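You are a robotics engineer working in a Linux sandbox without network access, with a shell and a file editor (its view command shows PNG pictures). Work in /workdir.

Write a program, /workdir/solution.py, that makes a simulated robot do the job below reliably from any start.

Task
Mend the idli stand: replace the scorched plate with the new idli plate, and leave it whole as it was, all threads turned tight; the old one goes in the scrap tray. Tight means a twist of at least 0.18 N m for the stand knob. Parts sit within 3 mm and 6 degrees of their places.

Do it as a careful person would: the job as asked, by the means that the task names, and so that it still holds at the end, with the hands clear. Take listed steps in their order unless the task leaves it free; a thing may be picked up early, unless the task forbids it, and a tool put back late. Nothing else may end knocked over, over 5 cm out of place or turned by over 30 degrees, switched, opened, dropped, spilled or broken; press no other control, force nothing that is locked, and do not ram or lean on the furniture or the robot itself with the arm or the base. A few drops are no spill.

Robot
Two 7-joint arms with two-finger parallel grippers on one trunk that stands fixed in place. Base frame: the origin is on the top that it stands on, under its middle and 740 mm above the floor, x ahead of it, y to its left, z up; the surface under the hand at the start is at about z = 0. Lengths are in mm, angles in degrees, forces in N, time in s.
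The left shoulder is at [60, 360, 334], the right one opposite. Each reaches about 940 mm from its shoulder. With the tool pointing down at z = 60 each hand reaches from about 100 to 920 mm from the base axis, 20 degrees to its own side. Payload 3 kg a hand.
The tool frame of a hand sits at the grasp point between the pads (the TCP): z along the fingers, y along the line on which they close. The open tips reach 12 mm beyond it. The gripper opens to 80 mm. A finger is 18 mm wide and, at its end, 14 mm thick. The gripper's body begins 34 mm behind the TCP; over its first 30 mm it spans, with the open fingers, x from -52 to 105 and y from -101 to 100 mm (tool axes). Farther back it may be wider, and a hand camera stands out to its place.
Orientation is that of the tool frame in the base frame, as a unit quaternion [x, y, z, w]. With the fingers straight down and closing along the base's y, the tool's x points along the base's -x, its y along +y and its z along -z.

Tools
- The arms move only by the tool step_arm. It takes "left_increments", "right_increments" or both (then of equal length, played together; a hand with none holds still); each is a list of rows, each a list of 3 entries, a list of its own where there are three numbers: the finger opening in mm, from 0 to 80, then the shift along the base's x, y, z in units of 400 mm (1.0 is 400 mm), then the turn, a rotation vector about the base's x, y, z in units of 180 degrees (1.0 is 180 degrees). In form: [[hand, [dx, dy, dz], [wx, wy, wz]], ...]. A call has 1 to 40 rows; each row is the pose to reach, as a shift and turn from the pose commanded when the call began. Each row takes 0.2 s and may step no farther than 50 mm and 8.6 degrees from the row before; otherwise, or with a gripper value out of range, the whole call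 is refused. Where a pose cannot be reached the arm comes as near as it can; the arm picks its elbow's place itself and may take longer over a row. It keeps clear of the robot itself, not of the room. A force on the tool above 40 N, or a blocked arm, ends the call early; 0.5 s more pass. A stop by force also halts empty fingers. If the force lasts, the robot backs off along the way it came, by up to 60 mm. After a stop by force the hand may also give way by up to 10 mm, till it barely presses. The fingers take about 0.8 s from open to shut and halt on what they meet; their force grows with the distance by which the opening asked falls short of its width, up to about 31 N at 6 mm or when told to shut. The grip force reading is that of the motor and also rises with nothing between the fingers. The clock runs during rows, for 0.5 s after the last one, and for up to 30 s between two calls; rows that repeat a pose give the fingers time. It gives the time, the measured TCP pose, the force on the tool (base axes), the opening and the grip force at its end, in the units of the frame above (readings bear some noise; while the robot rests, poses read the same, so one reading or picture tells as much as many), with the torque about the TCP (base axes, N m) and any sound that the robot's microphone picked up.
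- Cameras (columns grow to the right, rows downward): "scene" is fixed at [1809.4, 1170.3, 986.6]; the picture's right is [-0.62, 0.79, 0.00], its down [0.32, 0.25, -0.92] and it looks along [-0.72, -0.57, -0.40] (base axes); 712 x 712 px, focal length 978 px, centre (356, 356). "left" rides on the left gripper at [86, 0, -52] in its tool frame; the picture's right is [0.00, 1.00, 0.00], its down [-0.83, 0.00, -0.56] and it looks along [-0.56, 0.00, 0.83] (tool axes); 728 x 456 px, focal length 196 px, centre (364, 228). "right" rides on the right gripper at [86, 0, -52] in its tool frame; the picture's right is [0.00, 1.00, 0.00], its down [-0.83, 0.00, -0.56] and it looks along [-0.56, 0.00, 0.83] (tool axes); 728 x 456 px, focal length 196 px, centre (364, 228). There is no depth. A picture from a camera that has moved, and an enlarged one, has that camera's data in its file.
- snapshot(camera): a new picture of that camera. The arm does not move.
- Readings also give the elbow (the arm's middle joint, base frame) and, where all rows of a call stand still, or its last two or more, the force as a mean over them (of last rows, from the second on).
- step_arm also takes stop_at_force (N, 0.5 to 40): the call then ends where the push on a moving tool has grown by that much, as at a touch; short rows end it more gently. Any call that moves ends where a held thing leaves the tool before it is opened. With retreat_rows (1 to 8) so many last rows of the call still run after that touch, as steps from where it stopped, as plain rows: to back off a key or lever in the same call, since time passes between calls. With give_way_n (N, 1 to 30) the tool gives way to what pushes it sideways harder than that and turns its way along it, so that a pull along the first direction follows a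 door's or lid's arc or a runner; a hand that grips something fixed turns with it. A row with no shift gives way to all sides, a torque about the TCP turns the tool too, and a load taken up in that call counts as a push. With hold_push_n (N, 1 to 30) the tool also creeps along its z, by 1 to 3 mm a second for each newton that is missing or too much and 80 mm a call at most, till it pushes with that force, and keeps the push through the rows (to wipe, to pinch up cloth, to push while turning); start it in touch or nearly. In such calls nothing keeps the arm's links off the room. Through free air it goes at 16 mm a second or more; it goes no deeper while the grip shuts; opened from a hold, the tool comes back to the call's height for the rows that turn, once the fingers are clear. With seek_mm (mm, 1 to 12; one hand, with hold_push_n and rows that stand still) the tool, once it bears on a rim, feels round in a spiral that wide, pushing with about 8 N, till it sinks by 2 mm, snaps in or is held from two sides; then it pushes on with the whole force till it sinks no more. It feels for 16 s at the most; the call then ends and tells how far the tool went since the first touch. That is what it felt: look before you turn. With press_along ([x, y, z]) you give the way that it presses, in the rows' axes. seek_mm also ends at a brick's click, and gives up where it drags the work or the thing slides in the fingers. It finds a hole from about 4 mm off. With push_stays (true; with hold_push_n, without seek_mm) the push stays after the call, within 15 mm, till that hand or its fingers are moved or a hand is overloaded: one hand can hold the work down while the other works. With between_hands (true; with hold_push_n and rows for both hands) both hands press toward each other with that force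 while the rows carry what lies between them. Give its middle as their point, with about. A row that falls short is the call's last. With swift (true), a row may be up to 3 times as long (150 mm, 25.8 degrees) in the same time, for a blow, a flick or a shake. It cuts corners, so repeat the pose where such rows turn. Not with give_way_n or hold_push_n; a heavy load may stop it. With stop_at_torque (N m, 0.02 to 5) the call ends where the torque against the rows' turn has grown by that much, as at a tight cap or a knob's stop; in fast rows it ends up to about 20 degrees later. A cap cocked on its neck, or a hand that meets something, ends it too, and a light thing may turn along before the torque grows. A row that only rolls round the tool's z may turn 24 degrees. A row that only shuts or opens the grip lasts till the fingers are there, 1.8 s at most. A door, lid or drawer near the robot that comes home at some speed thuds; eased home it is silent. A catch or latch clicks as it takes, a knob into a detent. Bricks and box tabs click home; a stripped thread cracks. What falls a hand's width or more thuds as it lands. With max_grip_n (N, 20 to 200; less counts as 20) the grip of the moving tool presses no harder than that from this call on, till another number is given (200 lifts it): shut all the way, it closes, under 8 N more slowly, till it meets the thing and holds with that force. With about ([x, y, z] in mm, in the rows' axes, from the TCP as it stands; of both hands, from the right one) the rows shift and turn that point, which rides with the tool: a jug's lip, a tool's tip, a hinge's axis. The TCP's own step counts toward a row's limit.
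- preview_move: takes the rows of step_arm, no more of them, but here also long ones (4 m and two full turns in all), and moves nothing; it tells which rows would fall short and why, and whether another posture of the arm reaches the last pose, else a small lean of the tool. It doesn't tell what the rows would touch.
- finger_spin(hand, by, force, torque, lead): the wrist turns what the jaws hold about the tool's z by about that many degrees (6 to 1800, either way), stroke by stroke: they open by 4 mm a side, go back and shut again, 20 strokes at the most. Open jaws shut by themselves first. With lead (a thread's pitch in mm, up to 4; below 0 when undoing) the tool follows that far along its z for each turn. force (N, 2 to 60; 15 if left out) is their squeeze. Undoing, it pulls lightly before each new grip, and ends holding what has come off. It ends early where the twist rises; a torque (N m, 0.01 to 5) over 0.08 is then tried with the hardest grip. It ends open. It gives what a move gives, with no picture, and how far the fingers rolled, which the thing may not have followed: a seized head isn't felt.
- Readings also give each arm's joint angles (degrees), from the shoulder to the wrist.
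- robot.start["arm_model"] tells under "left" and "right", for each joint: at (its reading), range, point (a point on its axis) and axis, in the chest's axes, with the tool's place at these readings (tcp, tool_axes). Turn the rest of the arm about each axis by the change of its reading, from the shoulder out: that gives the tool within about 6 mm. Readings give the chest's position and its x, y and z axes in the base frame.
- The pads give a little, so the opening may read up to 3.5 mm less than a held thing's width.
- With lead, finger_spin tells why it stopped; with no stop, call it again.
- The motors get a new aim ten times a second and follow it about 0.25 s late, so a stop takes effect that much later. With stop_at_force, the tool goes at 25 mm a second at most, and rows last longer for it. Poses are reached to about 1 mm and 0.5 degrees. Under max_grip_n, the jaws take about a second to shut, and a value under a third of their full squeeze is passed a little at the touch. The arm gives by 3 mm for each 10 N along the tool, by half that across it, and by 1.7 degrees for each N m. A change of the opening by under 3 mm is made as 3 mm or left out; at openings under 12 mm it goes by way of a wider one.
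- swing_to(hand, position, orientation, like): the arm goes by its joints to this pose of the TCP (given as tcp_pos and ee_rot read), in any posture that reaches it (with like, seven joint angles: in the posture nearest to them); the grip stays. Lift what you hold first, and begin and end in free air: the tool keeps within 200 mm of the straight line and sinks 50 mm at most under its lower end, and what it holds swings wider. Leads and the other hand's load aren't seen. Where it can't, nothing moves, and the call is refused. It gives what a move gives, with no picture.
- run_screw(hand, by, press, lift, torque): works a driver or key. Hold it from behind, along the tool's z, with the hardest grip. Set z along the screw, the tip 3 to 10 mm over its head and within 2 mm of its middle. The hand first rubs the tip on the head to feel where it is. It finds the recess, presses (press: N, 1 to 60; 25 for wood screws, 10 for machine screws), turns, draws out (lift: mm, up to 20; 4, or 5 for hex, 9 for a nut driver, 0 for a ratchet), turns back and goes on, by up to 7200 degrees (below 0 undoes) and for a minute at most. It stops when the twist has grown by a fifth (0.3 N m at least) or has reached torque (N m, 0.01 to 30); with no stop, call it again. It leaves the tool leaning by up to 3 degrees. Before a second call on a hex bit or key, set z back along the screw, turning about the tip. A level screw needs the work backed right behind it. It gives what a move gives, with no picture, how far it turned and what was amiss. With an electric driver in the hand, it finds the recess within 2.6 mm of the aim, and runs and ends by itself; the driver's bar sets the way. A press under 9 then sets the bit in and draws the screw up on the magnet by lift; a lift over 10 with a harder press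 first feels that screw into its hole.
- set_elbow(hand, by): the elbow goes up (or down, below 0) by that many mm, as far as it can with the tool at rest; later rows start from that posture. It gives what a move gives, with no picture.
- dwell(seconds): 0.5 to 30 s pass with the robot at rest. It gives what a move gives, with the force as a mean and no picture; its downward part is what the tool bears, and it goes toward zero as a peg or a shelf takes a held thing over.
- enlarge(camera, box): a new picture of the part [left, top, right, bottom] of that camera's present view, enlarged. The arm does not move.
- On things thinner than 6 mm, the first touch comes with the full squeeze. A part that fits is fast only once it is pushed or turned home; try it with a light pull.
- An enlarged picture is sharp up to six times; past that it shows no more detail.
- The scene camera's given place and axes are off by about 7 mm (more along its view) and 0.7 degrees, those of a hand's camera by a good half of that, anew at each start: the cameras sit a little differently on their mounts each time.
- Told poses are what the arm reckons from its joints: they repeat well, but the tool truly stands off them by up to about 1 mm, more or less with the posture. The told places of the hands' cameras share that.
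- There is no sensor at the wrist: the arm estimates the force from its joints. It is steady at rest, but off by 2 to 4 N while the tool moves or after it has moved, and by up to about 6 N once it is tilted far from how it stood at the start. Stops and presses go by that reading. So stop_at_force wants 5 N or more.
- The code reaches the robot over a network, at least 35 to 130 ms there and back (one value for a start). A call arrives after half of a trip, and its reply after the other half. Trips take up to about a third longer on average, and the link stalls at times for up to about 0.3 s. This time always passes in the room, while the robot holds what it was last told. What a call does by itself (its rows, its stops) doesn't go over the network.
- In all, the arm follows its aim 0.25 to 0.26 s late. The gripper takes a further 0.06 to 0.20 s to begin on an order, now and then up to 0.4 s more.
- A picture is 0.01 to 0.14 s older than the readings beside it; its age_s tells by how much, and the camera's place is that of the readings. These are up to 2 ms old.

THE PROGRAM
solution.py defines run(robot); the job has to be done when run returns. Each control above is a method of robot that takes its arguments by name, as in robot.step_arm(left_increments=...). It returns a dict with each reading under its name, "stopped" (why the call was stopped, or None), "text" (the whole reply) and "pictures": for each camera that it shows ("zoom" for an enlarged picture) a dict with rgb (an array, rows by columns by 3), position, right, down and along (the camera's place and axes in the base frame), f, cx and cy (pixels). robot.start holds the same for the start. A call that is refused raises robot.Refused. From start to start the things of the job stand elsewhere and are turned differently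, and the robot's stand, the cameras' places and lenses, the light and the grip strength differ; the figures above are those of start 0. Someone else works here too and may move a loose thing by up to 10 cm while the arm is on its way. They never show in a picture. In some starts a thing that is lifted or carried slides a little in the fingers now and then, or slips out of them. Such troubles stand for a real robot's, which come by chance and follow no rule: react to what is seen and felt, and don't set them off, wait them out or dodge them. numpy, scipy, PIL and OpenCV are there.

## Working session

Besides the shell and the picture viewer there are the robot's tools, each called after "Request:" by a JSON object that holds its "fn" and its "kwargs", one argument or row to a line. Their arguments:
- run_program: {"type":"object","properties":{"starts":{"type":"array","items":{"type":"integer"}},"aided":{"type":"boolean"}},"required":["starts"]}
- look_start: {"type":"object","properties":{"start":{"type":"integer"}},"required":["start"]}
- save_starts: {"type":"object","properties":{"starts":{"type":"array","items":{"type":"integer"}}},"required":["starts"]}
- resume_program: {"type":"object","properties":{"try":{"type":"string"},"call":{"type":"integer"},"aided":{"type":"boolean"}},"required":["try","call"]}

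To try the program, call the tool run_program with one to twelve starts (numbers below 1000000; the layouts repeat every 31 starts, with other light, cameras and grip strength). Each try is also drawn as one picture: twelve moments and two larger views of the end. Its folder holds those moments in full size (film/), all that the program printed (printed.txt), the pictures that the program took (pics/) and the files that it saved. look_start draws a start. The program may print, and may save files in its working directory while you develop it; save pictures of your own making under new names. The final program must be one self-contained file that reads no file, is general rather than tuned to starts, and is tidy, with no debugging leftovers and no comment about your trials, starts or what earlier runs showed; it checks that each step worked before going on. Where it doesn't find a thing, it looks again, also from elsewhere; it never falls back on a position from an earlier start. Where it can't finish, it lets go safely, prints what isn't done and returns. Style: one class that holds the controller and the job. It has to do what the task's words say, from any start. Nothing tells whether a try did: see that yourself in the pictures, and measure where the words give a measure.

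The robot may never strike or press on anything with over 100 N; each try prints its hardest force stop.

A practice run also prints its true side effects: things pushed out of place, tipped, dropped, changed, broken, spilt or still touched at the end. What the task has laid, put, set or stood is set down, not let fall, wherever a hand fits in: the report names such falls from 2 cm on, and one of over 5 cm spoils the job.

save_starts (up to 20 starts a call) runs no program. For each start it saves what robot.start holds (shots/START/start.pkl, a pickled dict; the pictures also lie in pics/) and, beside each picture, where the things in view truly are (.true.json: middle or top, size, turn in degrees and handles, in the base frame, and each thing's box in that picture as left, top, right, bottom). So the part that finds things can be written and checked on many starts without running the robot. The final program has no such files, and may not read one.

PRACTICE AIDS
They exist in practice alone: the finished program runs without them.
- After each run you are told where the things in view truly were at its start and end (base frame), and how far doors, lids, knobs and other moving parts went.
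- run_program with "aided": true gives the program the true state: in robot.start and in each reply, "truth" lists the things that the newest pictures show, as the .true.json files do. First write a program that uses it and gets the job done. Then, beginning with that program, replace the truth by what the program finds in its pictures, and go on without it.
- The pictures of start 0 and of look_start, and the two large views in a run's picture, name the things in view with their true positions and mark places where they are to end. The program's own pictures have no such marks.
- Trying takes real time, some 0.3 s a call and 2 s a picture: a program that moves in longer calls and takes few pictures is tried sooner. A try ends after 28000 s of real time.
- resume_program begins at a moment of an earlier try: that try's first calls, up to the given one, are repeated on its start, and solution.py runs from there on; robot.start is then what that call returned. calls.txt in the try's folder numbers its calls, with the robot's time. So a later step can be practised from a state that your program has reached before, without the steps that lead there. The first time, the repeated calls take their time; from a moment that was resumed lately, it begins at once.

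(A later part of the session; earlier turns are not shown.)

View /workdir/runs/038_start97/film.png

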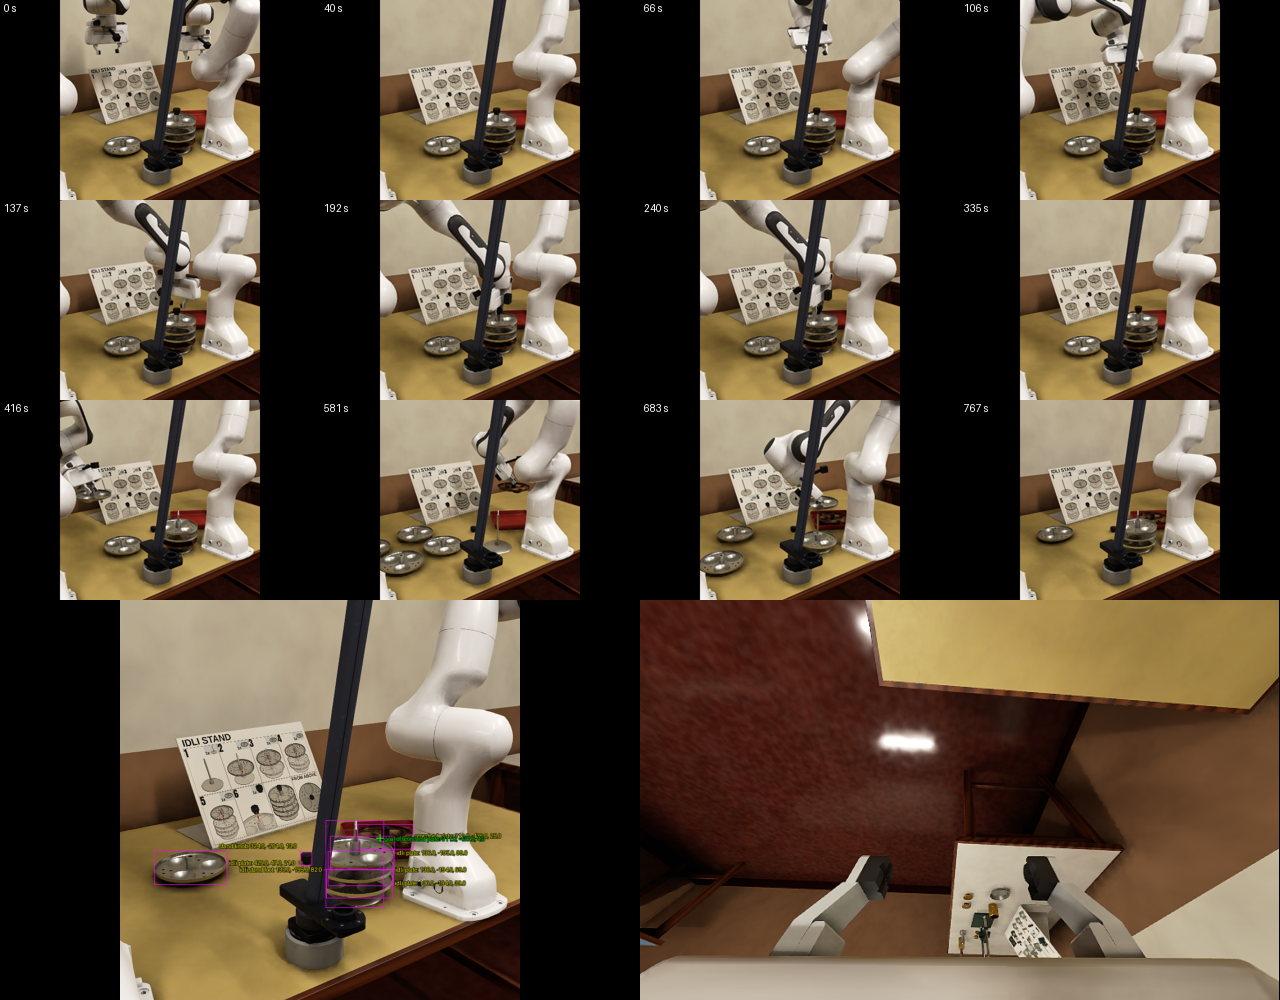

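View /tmp/m1.png

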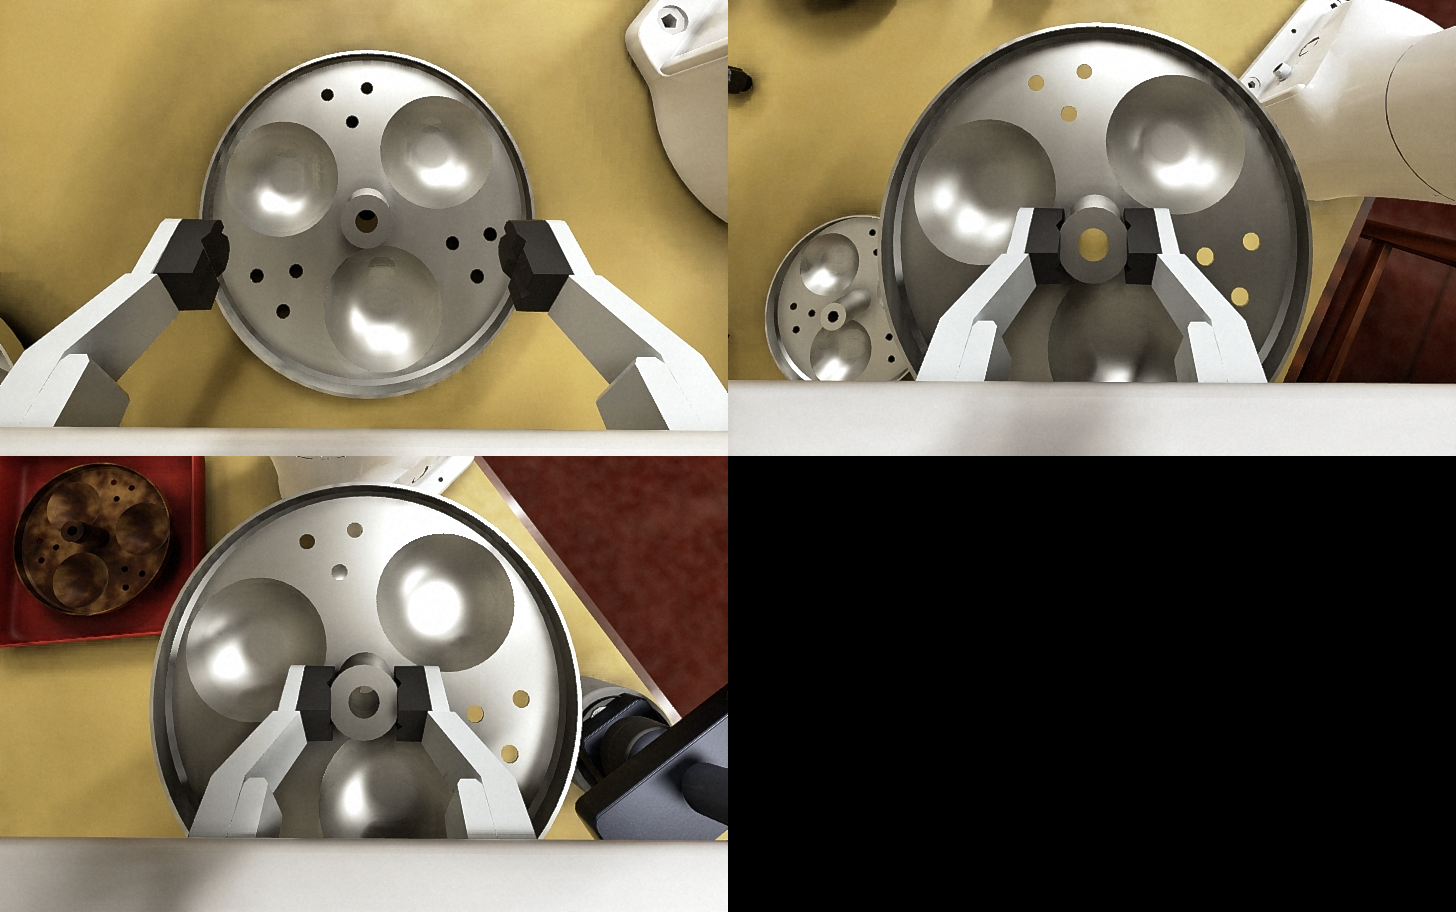

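```bash
cd /workdir; wc -l src.py; sed -n 1,520p src.py
```

```text
1502 src.py
"""Mend the idli stand: swap its scorched plate for the new one and screw the knob tight again.

Lengths are in mm and angles in degrees; poses are 4 x 4 matrices in the base frame.
A step that goes wrong raises RuntimeError, upon which the robot looks round and tries it again.
"""
import itertools

import cv2
import numpy as np
from scipy.optimize import least_squares
from scipy.spatial.transform import Rotation

SIDE = {'left': 1, 'right': -1}
DOWN = np.diag([-1.0, 1.0, -1.0])

# The parts; heights count from the underside of each.
PLATE_RADIUS, FACE_TOP, RIM_TOP, HUB_BOTTOM, HUB_TOP = 80, 13.8, 22, 12, 42
LEVELS, FIRST_SEAT, SPACING, STAGGER, ROD_TOP = 4, 18, 30, 60, 164
KNOB_RADIUS, NECK_RADIUS, KNOB_HEIGHT, KNOB_SEAT = 14.4, 9.7, 26, 150
THREAD_LENGTH, THREAD_ANGLE = 6, 6 * 360
TRAY_SIZE, TRAY_FLOOR, TRAY_TOP = 210, 4, 28
HUB_WIDTH, KNOB_WIDTH, EDGE_WIDTH = (19, 24), (23, 36), (0.7, 14)  # the least and most that the shut fingers read on each

# The way of working.
LEAN = 42           # a hand on a hub leans so far that the rod passes in front of it
LOWEST_ON_ROD = 66.7  # any lower, and the rod's tip meets the camera's bracket
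UPRIGHT_CAMERA = 34  # at this lean the hand's camera looks straight down
PAD_MIDDLE, GRIP_DEPTH, KNOB_GRIP = 3, 6, 17
ROLLS = 75, 45, 22.5  # how far the wrist rolls either way on the knob: the most that it has room for
TIPPING = 50, -30   # from one lean to the other the hand turns a knob on the table by nearly a quarter
SCOOP = 44          # banked so far, the open hand gets one fingertip down to the table
WIGGLE = 25         # turning the knob so far on the rod's tip lets it slip on
HOVER, HIGH = 220, 380
KNOB_ROOM = 45      # bare table round a place for the knob
TALLEST = 280       # height granted to whatever else stands on the table
PUSH = 15           # N on the knob, so that the table holds the stand against the twist
TIGHT = 0.32        # N m, with a margin over the 0.18 asked for
NIP = 7.5           # the last of the thread is taken in turns of this size
MOST_STEPS, MOST_TROUBLES = 60, 10
CELL, MAP_HALF, SURVEYED = 5, 900, 650  # the map's grid and half width; how far from the middle things are looked for
KNOB, NEW, SCORCHED = 'knob', 'new plate', 'scorched plate'

# Balls (x, y, z, radius) that fill the hand and wrist, in the tool frame.
HAND_BALLS = np.array([(0, y, -62, 32) for y in (-72, -36, 0, 36, 72)]
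                      + [(93, 0, -69, 22), (55, 0, -84, 12), (-40, 0, -66, 22),
                         (0, 0, -115, 46), (0, 0, -160, 48), (0, 0, -215, 50)], float)


def turn(axis, degrees):
    return Rotation.from_rotvec(np.multiply.outer(degrees, np.eye(3)['xyz'.index(axis)]), degrees=True).as_matrix()


def rotvec(rotation):
    return Rotation.from_matrix(rotation).as_rotvec(degrees=True)


def pose(position=(0, 0, 0), rotation=np.eye(3)):
    """A pose, or a stack of them."""
    T = np.zeros(np.broadcast_shapes(np.shape(position)[:-1], np.shape(rotation)[:-2]) + (4, 4))
    T[..., :3, :3], T[..., :3, 3], T[..., 3, 3] = rotation, position, 1
    return T


def tool_pose(position, yaw, lean, bank=0):
    """The fingers point down; the hand then leans toward `yaw` from them, or banks to the right of that."""
    return pose(position, turn('z', yaw) @ turn('y', lean) @ turn('x', bank) @ DOWN)


def scoop_pose(side, out=71, z=48, bank=SCOOP):
    """The hand banked toward +x, with the finger of one side below the other."""
    return tool_pose((out, 0, z), 90 * side, 0, bank * side)


def transfers(source, goals, turns, leans, yaws=np.arange(-180, 180, 15)):
    """All pairs of a grip at the source and a drop at a goal, with the first and the last lean."""
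    yaw, goal, twist = (a.ravel() for a in np.meshgrid(yaws, np.arange(len(goals)), turns))
    return np.stack([tool_pose(source, yaw, leans[0]), tool_pose(np.array(goals)[goal], yaw + twist, leans[-1])], 1)


def nudge(v):
    return pose(v[:3], Rotation.from_rotvec(v[3:], degrees=True).as_matrix())


def at_height(T, z):
    T = T.copy()
    T[..., 2, 3] = z
    return T


def apply(T, points):
    """Points given in a frame, or in each of a stack of frames, as points of the base frame."""
    shift = T[:3, 3] if T.ndim == 2 else T[..., None, :3, 3]
    return np.asarray(points, float) @ np.swapaxes(T[..., :3, :3], -1, -2) + shift


def apart(A, B):
    return np.linalg.norm(A[..., :2, 3] - B[..., :2, 3], axis=-1)


def alike(A, B):
    return apart(A, B) < 50 and abs(A - B)[:3, :3].max() < 0.3


def yaw_of(T):
    return np.degrees(np.arctan2(-T[..., 0, 1], T[..., 1, 1]))


def heading_of(vector):
    return np.degrees(np.arctan2(vector[..., 1], vector[..., 0]))


def tilt_of(T):
    return np.degrees(np.arccos(np.clip(T[2, 2], -1, 1)))


def wrap(angle, period=360):
    return (angle + period / 2) % period - period / 2


def polar(radius, angle):
    return np.stack([radius * np.cos(np.radians(angle)), radius * np.sin(np.radians(angle))], -1)


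def outline(circles):
    """Points and outward normals on level circles given as (x, y, z, radius, count)."""
    points, normals = [], []
    for x, y, z, radius, count in circles:
        normals.append(np.c_[polar(1, (np.arange(count) + 0.5) * 360 / count), np.zeros(count)])
        points.append([x, y, z] + radius * normals[-1])
    return np.vstack(points), np.vstack(normals)


CUPS = [(*polar(46, a), FACE_TOP, 28.5, 30) for a in (0, 120, 240)]
HOLES = [(*polar(r, a + b), FACE_TOP, 3.28, 10)
         for a in (60, 180, 300) for r, b in ((45, 0), (62, -9.75), (62, 9.75))]
RIM = [(0, 0, RIM_TOP, PLATE_RADIUS, 48), (0, 0, RIM_TOP, PLATE_RADIUS - 1.5, 24)]
HUB = [(0, 0, HUB_TOP, 11, 16), (0, 0, HUB_TOP, 4.65, 8)]
FACE, FLAT, PLATE = outline(CUPS + HOLES), outline(CUPS + HOLES + RIM), outline(CUPS + HOLES + RIM + HUB)
UNDERSIDE = outline(CUPS + HOLES + [(0, 0, FACE_TOP, 78.3, 48), (0, 0, FACE_TOP, 79.7, 24), (0, 0, FACE_TOP, 5.5, 24)])
OVERTURN = pose((0, 0, FACE_TOP + HUB_BOTTOM), turn('x', 180))  # puts a plate's underside where its face was
KNOB_PARTS = (outline([(0, 0, -7.5, KNOB_RADIUS, 24), (0, 0, 7, KNOB_RADIUS, 24), (0, 0, 9, 1, 4)])[0],
              outline([(0, 0, -17, NECK_RADIUS, 24), (0, 0, -7.5, NECK_RADIUS, 24)])[0])
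KNOB_RESTS = [pose((0, 0, 17))] + [pose((0, 0, KNOB_RADIUS), turn('z', a) @ turn('y', 90)) for a in range(0, 360, 10)]
FOOT = outline([(0, 0, 2, 61.2, 90), (0, 0, 30, 11, 16)])
MIDDLE = pose((300, 0, 0))

# The middles of balls of 20 mm radius that fill what is carried, from the TCP.
NO_LOAD, KNOB_LOAD = np.zeros((0, 3)), np.array([(0, 0, -10)])
PLATE_LOAD, HANGING_LOAD = outline([(0, 0, -20, 60, 8)])[0], outline([(0, 0, -180, 100, 8)])[0]

AHEAD = {hand: tool_pose((500, 260 * side, 480), 0, 0) for hand, side in SIDE.items()}
ASIDE = {hand: tool_pose((280, 740 * side, 480), 60 * side, 0) for hand, side in SIDE.items()}
PARKED = {hand: tool_pose((100, 1020 * side, 420), 86 * side, 0) for hand, side in SIDE.items()}


class IdliStandMender:
    def __init__(self, robot):
        self.robot = robot
        self.readings = dict(robot.start)
        self.opening = dict.fromkeys(SIDE, 80)
        self.arms = {hand: {key: np.array(value, float) for key, value in robot.start['arm_model'][hand].items()}
                     for hand in SIDE}
        self.chest = pose(robot.start['chest position'], np.transpose(robot.start['chest axes']))
        self.camera_error = {hand: np.eye(4) for hand in SIDE}
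        self.calibrated = set()
        self.blank_view = {}
        for hand in SIDE:
            view = self.as_view(hand, robot.start['pictures'][hand])
            self.blank_view[hand] = dict(view, camera=np.linalg.inv(self.tcp(hand)) @ view['camera'])
        self.table_colour = {}
        self.free = self.tall_distance = None
        self.stand = self.top = self.tray = None   # the stand's foot, its top plate, the scrap tray
        self.stack = ['plate %d' % (level + 1) for level in range(LEVELS)]
        self.wanted = list(self.stack)
        self.yaws = []                             # the lowest plate's yaw, as each plate of the stack implied it
        self.count = None                          # plates on the stand when it was last seen
        self.top_scorched = False
        self.screwed = THREAD_ANGLE                # how far the knob is turned onto its thread; None while it is off
        self.twist_reached = None
        self.inspected = False
        self.missing = None                        # the thing that is in the hand, or lost
        self.blocked = []
        self.lying = {}                            # name: pose, of the loose things on the table
        self.hand = None                           # the hand at work
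        self.refuge = None                         # tool pose in which what is held can be set down
        self.cruise = HOVER                        # the height at which the present route is travelled

    # ------------------------------------------------------------------ moving

    def call(self, control, **arguments):
        reply = getattr(self.robot, control)(**arguments)
        self.readings.update(reply)
        return reply

    def tcp(self, hand):
        return pose(self.readings[hand + '_tcp_pos'], Rotation.from_quat(self.readings[hand + '_ee_rot']).as_matrix())

    def rows(self, hand, poses):
        here = self.tcp(hand)
        return {hand + '_increments': [[self.opening[hand], ((T[:3, 3] - here[:3, 3]) / 400).tolist(),
                                        (rotvec(T[:3, :3] @ here[:3, :3].T) / 180).tolist()] for T in poses]}

    def between(self, hand, A, B, share, arc=True):
        """The pose part way from A to B, on a line that is straight or that bends round the shoulder."""
        position = A[..., :3, 3] + share * (B[..., :3, 3] - A[..., :3, 3])
        if arc:
            shoulder = self.shoulder(hand)
            a, b, line = ((spot[..., :2] - shoulder) @ [1, 1j] for spot in (A[..., 3], B[..., 3], position))
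            bend = a * (b / a) ** share
            position[..., :2] = shoulder + polar(np.maximum(abs(line), np.minimum(abs(bend), 300)), np.angle(bend, deg=True))
        whole = rotvec(B[..., :3, :3] @ np.swapaxes(A[..., :3, :3], -1, -2))
        return pose(position, Rotation.from_rotvec(share * whole, degrees=True).as_matrix() @ A[..., :3, :3])

    def move(self, goal, step=45, arc=False, touch=None):
        """Ease the working hand to a pose; with `touch` (N), return whether it met something."""
        hand, start = self.hand, self.tcp(self.hand)
        samples = np.array([self.between(hand, start, goal, s, arc)[:3, 3] for s in np.linspace(0, 1, 21)])
        length = 20 * np.linalg.norm(np.diff(samples, axis=0), axis=1).max()
        angle = np.linalg.norm(rotvec(goal[:3, :3] @ start[:3, :3].T))
        count = int(max(length / step, angle / 8.2) * np.pi / 2) + 1
        poses = [self.between(hand, start, goal, np.sin(np.pi / 2 * (i + 1) / count) ** 2, arc) for i in range(count)]
        options = {'stop_at_force': touch} if touch else {}
        for first in range(0, count, 40):
            stopped = self.call('step_arm', **self.rows(hand, poses[first:first + 40]), **options)['stopped']
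            if stopped and touch and 'force on the tool' in stopped:
                return True
            if stopped:
                raise RuntimeError('the %s hand %s' % (hand, stopped))
        if np.linalg.norm(self.tcp(hand)[:3, 3] - goal[:3, 3]) > 15:
            raise RuntimeError('the %s hand fell short of its goal' % hand)
        return False

    def settle(self, goal):
        """Take out what error is left after a move in free air."""
        for _ in range(3):
            self.call('dwell', seconds=0.5)
            miss = np.linalg.inv(goal) @ self.tcp(self.hand)
            if np.linalg.norm(miss[:3, 3]) < 0.4 and np.linalg.norm(rotvec(miss[:3, :3])) < 0.3:
                return
            self.move(goal)

    def lift(self, z, **options):
        return self.move(at_height(self.tcp(self.hand), z), **options)

    def cross(self, goal, step=30):
        """Go over to hover above a pose, at the height that the route calls for."""
        if self.tcp(self.hand)[2, 3] < self.cruise - 10:
            self.lift(self.cruise, step=step)
        self.move(at_height(goal, self.cruise), step, arc=True)
        if self.cruise > HOVER:
            self.lift(HOVER, step=step)
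        self.call('dwell', seconds=0.5)

    def in_reach(self, poses):
        return 'every row is in reach' in self.robot.preview_move(**self.rows(self.hand, poses))['text']

    def ways_up(self, z):
        """Ways from here to a height: straight up, then the roomiest that turn first and veer to the table's middle."""
        here = self.tcp(self.hand)
        yield [at_height(here, z)]
        yaw, share = (a.ravel() for a in np.meshgrid(np.arange(-90, 91, 15), (0, 0.3, 0.6, 1)))
        turned = pose(here[:3, 3], turn('z', yaw) @ here[:3, :3])
        goals = pose(np.outer(share, (MIDDLE - here)[:3, 3] * (1, 1, 0))) @ at_height(turned, z)
        ways = np.stack([turned, at_height(turned, max(here[2, 3], HOVER - 20)), goals], 1)
        joints, merit = np.tile(self.readings[self.hand + '_joint angles'], (len(ways), 1)), -abs(yaw) / 5 - 20 * share
        for T in ways.swapaxes(0, 1):
            joints, margin = self.track(self.hand, joints, T, 8)
            merit += margin
        yield from ways[np.argsort(-merit)[:20]]

    def rise(self, z):
        """Take the empty hand up, keeping clear of the robot."""
        way = next(filter(self.in_reach, self.ways_up(z)), None)
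        if way is not None:
            for T in way:
                self.move(T, 35)
        elif self.tcp(self.hand)[2, 3] < HOVER - 25 or not self.swing_to(AHEAD[self.hand]):
            self.lift(z, step=35)

    def set_fingers(self, opening):
        self.opening[self.hand] = opening
        self.call('step_arm', **self.rows(self.hand, [self.tcp(self.hand)]))

    def roll(self, angle, step, **options):
        """Turn the tool about its own axis, clockwise as seen from behind."""
        start, count = self.tcp(self.hand), int(abs(angle) / step) + 1
        poses = [start @ pose(rotation=turn('z', angle * (i + 1) / count)) for i in range(count)]
        poses = [start] * (3 if 'hold_push_n' in options else 0) + poses
        stopped = self.call('step_arm', **self.rows(self.hand, poses), **options)['stopped']
        if stopped:
            raise RuntimeError('the %s hand %s' % (self.hand, stopped))

    def holds(self, width):
        return width[0] < self.readings[self.hand + '_gripper_width'] < width[1]

    def swing_to(self, goal, joints=None):
        if joints is None:
            options, margin = self.postures(self.hand, goal[None])
            joints = options[0, margin[0].argmax()]
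        try:
            reply = self.call('swing_to', hand=self.hand, position=goal[:3, 3].tolist(), like=joints.tolist(),
                              orientation=Rotation.from_matrix(goal[:3, :3]).as_quat().tolist())
        except self.robot.Refused:
            return False
        return not reply['stopped']

    def swing(self, hand, goal, joints=None):
        """Take an empty hand up and over to a pose high above the table; return whether it got there."""
        self.hand = hand
        if apart(self.tcp(hand), PARKED[hand]) < 50:
            self.move(ASIDE[hand], arc=True)
        if self.tcp(hand)[2, 3] < HIGH - 10:
            self.rise(HIGH)
        return self.swing_to(goal, joints) or self.swing_to(AHEAD[hand]) and self.swing_to(goal, joints)

    def park(self, hand):
        """Stretch an arm out to its side, clear of the table and of the other arm."""
        if apart(self.tcp(hand), PARKED[hand]) > 20:
            if not self.swing(hand, ASIDE[hand]):
                raise RuntimeError('the %s arm cannot get out of the way' % hand)
            self.move(PARKED[hand], arc=True)

    def take_turn(self, hand):
        self.park(next(other for other in SIDE if other != hand))
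        self.hand = hand

    # ------------------------------------------------------------------ planning

    def shoulder(self, hand):
        return apply(self.chest, self.arms[hand]['point'][0])[:2]

    def forward(self, hand, joints):
        """Tool poses, and the joints' points and axes, for rows of joint angles."""
        arm, T = self.arms[hand], np.tile(self.chest, (len(joints), 1, 1))
        points, axes = [], []
        for angle, point, axis in zip((joints - arm['at']).T, arm['point'], arm['axis']):
            points.append(T[:, :3, :3] @ point + T[:, :3, 3])
            axes.append(T[:, :3, :3] @ axis)
            rotation = Rotation.from_rotvec(np.outer(angle, axis), degrees=True).as_matrix()
            T = T @ pose(point - rotation @ point, rotation)
        return T @ pose(arm['tcp'], arm['tool_axes'].T), np.stack(points, 1), np.stack(axes, 1)

    def track(self, hand, joints, goals, rounds=3, load=NO_LOAD):
        """Lead the joints to the goals as the arm would; return them with the margin that is left."""
        low, high = self.arms[hand]['range'].T
        for left in range(rounds, -1, -1):
            T, points, axes = self.forward(hand, joints)
            miss = np.c_[(goals[:, :3, 3] - T[:, :3, 3]) / 300,
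                         np.radians(rotvec(goals[:, :3, :3] @ T[:, :3, :3].transpose(0, 2, 1)))]
            if left:
                J = np.dstack([np.cross(axes, T[:, None, :3, 3] - points) / 300, axes])
                change = np.degrees(J @ np.linalg.solve(J.transpose(0, 2, 1) @ J + 0.003 * np.eye(6), miss[..., None]))
                change = change[..., 0] / np.maximum(1, abs(change).max(1) / 30)
                joints = np.clip(joints + change, low, high)
        margin = np.minimum(self.clearance(hand, T, points, axes, load), 3 * np.minimum(joints - low, high - joints).min(1))
        return joints, np.where(np.linalg.norm(miss, axis=1) < 0.01, np.minimum(margin, 45), -99)

    def clearance(self, hand, T, points, axes, load):
        """Least distance of the arm and its load from the robot and from what stands about."""
        def beside(start, end, radius):
            line = np.subtract(end, start)
            share = np.clip((balls - start) @ line / (line @ line), 0, 1)
            return np.linalg.norm(balls - start - share[..., None] * line, axis=-1) - radius

        def over(distance, top):
            return np.hypot(np.maximum(distance, 0), np.maximum(balls[..., 2] - top, 0))

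        elbow, wrist = points[:, 3], points[:, 4]
        forearm = wrist - axes[:, 4] * np.sum((wrist - elbow) * axes[:, 4], 1, keepdims=True)
        arm = [(points[:, 1] + points[:, 2]) / 2, points[:, 2], elbow + 45 * axes[:, 3], elbow - 45 * axes[:, 3],
               0.7 * forearm + 0.3 * wrist, 0.35 * forearm + 0.65 * wrist, wrist + 55 * axes[:, 5], wrist - 55 * axes[:, 5]]
        balls = np.concatenate([np.stack(arm, 1), apply(T, HAND_BALLS[:, :3]), load + T[:, None, :3, 3]], 1)
        radii = np.r_[np.full(len(arm), 58), HAND_BALLS[:, 3], np.full(len(load), 20)]
        x, y = self.shoulder(hand)
        own_base = np.minimum(beside((x + 24, y, 0), (x + 24, y, 340), 81), beside((x - 56, y, 350), (x + 56, y, 350), 66))
        own_base[:, :5] = np.inf
        trunk = [beside((0, 0, 110), (-190, 0, 1000), 18), beside((-80, 0, 0), (30, 0, 0), 89)]
        other_arm = [beside((x + 24, -y, 0), (x + 24, -y, 340), 81), beside((x - 56, -y, 350), (x + 56, -y, 350), 100),
                     beside((x, -y, 334), (x, -1.5 * y, 620), 80)]
        gaps = np.min([own_base, *trunk, *other_arm], 0)
        guarded = np.arange(len(radii)) < len(arm) + len(HAND_BALLS)  # what the robot keeps clear of itself by itself
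        gaps = [np.maximum(gaps, guarded * (gaps + radii + 25) / 2)]
        if self.tall_distance is not None:
            column, row = np.moveaxis(np.clip((balls[..., :2] + MAP_HALF) // CELL, 0, 2 * MAP_HALF // CELL).astype(int), -1, 0)
            gaps.append(over(self.tall_distance[row, column], TALLEST))
            away = np.linalg.norm(balls[..., :2] - self.stand[:2, 3], axis=-1)
            stand = np.minimum(over(away - PLATE_RADIUS, self.seat(len(self.stack) - 1) + RIM_TOP), over(away - 15, ROD_TOP))
            gaps.append(np.where(((apart(T, self.stand) > 30) & (len(load) == 0))[:, None], stand, np.inf))
        return (np.min(gaps, 0) - radii).min(1)

    def postures(self, hand, goals, swivels=(0, -30, 30, -60, 60)):
        """For each goal, postures with the elbow swung aside by about those angles, and their margins."""
        side, swivel = SIDE[hand], np.tile(swivels, len(goals))
        goals = np.repeat(goals, len(swivels), 0)
        bearing = heading_of(goals[:, :2, 3] - 210 * goals[:, :2, 2] - self.shoulder(hand))
        seeds = np.tile([0.0, 10, 0, 115, 0, 60, 0], (len(goals), 1))
        seeds[:, 0], seeds[:, 2] = -side * (bearing + swivel), 0.8 * side * swivel
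        seeds[:, 6] = wrap(side * (yaw_of(goals) - bearing) + 45) - 45
        joints, margin = self.track(hand, seeds, goals, 25)
        return joints.reshape(-1, len(swivels), 7), (margin - abs(joints[:, 2]) / 10).reshape(-1, len(swivels))

    def legs(self, hand, grip, drop, roll):
        """The way from the grip to the drop and up from there, as (tool pose, whether the load is carried across)."""
        def rolled(T):
            return [T @ pose(rotation=turn('z', a)) for a in (roll / 2, roll, 0, -roll / 2, -roll, 0)]

        over_grip, over_drop = at_height(grip, self.cruise), at_height(drop, self.cruise)
        way = [(T, False) for T in (rolled(grip) if roll and apart(grip, self.stand).max() < 30 else [])]
        way += [(self.between(hand, grip, over_grip, s), False) for s in (0.5, 1)]
        way += [(self.between(hand, over_grip, over_drop, s), True) for s in np.arange(1, 11) / 10]
        way += [(self.between(hand, over_drop, drop, s), False) for s in (0.5, 1)]
        way += [(T, False) for T in (rolled(drop) if roll and apart(drop, self.stand).max() < 30 else [])]
        return way + [(over_drop, False), (at_height(drop, HIGH), False)]

    def routes(self, pairs, load, roll):
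        """The pairs of grip and drop that an arm has a clear way for, best first, as (hand, joints, grip, drop)."""
        found = []
        grips, index = np.unique(pairs[:, 0], axis=0, return_inverse=True)
        for hand in SIDE:
            joints, margin = self.postures(hand, grips)
            pair, posture = np.nonzero(((margin > 0) & (margin >= np.sort(margin, 1)[:, -2:-1]))[index.ravel()])
            if not len(pair):
                continue
            grip, drop = pairs[pair, 0], pairs[pair, 1]
            joints, margin = self.track(hand, joints[index.ravel()[pair], posture], grip, 0)
            for T, carried in self.legs(hand, grip, drop, roll):
                alive = margin > 0
                if alive.any():
                    joints[alive], left = self.track(hand, joints[alive], T[alive], load=load if carried else NO_LOAD)
                    margin[alive] = np.minimum(margin[alive], left)
            effort = apart(grip, drop) + abs(wrap(yaw_of(drop) - yaw_of(grip))) + 2 * abs(joints[:, 2]) + abs(joints[:, 4])
            merit = margin - effort / 30 + 4 * (hand == self.hand)
            found += [(merit[i], hand, joints[i], grip[i], drop[i]) for i in np.nonzero(margin > 0)[0]]
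        return [route[1:] for route in sorted(found, key=lambda route: -route[0])]

    def set_out(self, choices, load=NO_LOAD, roll=0, heights=(HOVER, HIGH)):
        """Choose a route that the arm confirms and hover over its far end; return (grip, drop), or None.

        The choices are stacks of such pairs; they and the heights to travel at come in order of preference.
        """
        for self.cruise, pairs in itertools.product(heights, filter(len, choices)):
            failed = []
            for hand, joints, grip, drop in self.routes(pairs, load, roll):
                if any(sum(other == hand and alike(end, T) for other, T in failed) > 1 for end in (grip, drop)):
                    continue
                self.take_turn(hand)
                way = [T for T, _ in self.legs(hand, grip, drop, roll)][::-1] + [grip]
                if not self.swing(hand, way[0], joints):
                    failed.append((hand, drop))
                elif not self.in_reach(way):
                    failed.append((hand, grip if self.in_reach(way[:len(way) // 2]) else drop))
                else:
                    self.lift(self.cruise)
                    self.call('dwell', seconds=0.5)
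                    return grip, drop
                if len(failed) > 12:
                    break
        return None

    def room(self, points, handled=None):
        """How far points of the table are from the things on it, but for the one being handled."""
        taken = [(self.stand, PLATE_RADIUS + 25), (self.tray, 0.65 * TRAY_SIZE)] + [(T, 20) for T in self.blocked]
        taken += [(T, 40 if name == KNOB else PLATE_RADIUS + self.overlap(T)) for name, T in self.lying.items() if name != handled]
        return np.min([np.linalg.norm(points[..., :2] - T[:2, 3], axis=-1) - size for T, size in taken], 0)

    def with_room(self, pairs, handled):
        """Those pairs of grip and drop in which a hand that comes low keeps off the other things."""
        balls, radii = apply(pairs, HAND_BALLS[:, :3]), HAND_BALLS[:, 3]
        return pairs[((self.room(balls, handled) > radii) | (balls[..., 2] - radii > HUB_TOP + 4)).all((1, 2))]

    # ------------------------------------------------------------------ seeing

    def as_view(self, hand, picture):
        told = pose(picture['position'], Rotation.from_matrix(
            np.transpose([picture['right'], picture['down'], picture['along']])).as_matrix())
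        return {'hand': hand, 'image': np.log(np.float32(picture['rgb']) + 20), 'f': picture['f'], 'told': told,
                'centre': np.array([picture['cx'], picture['cy']]) - 0.5, 'camera': told @ self.camera_error[hand]}

    def look(self, point=None, radius=None):
        """The working hand's view: all of it, or enlarged round a point; None if that is out of sight."""
        hand = self.hand
        if point is None:
            return self.as_view(hand, self.robot.snapshot(camera=hand)['pictures'][hand])
        view = self.blank_view[hand]
        view = dict(view, camera=self.tcp(hand) @ view['camera'] @ self.camera_error[hand])
        size = np.array(view['image'].shape[1::-1])
        if (abs(self.project(view, point) - size / 2) > size / 2).any():
            return None
        ring = np.clip(self.project(view, outline([(*point, radius, 16)])[0]), 0, size)
        half = size / 2 * np.clip((np.ptp(ring, axis=0) / size).max(), 1 / 6, 1)
        middle = np.clip((ring.min(0) + ring.max(0)) / 2, half, size - half)
        box = np.r_[middle - half, middle + half].round().astype(int).tolist()
        return self.as_view(hand, self.robot.enlarge(camera=hand, box=box)['pictures']['zoom'])

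    @staticmethod
    def project(view, points):
        local = apply(np.linalg.inv(view['camera']), points)
        return view['centre'] + view['f'] * local[..., :2] / np.maximum(local[..., 2:], 1e-3)

    @staticmethod
    def sample(image, pixels, how=cv2.INTER_LINEAR):
        return cv2.remap(image, np.float32(np.clip(pixels, -99, 9999)), None, how, borderValue=(np.nan,) * 4)

    def flatten(self, view, frame, half, step):
        """The picture as it lies on the xy plane of a frame, and the coordinates of its rows and columns."""
        ticks = np.arange(-round(half / step), round(half / step) + 1) * step
        x, y = np.meshgrid(ticks, ticks)
        blur = 0.4 * step * view['f'] / np.linalg.norm(view['camera'][:3, 3] - frame[:3, 3])
        pixels = self.project(view, apply(frame, np.dstack([x, y, 0 * x])))
        return self.sample(cv2.GaussianBlur(view['image'], (0, 0), blur), pixels), ticks

    @staticmethod
    def edges(image):
        """Gradients with their angle doubled, so that either contrast counts alike; and their noise level."""
        gradient = cv2.Sobel(image, -1, 1, 0) + 1j * cv2.Sobel(image, -1, 0, 1)
        field = (gradient ** 2).sum(2)
        return np.nan_to_num(field), np.nanmedian(np.r_[abs(field).ravel(), 0]) + 1e-4

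    def match(self, view, guess, reach, model, count=1, step=1.5):
        """The places near the guess, in its plane, where the model's outline lies best on edges."""
```

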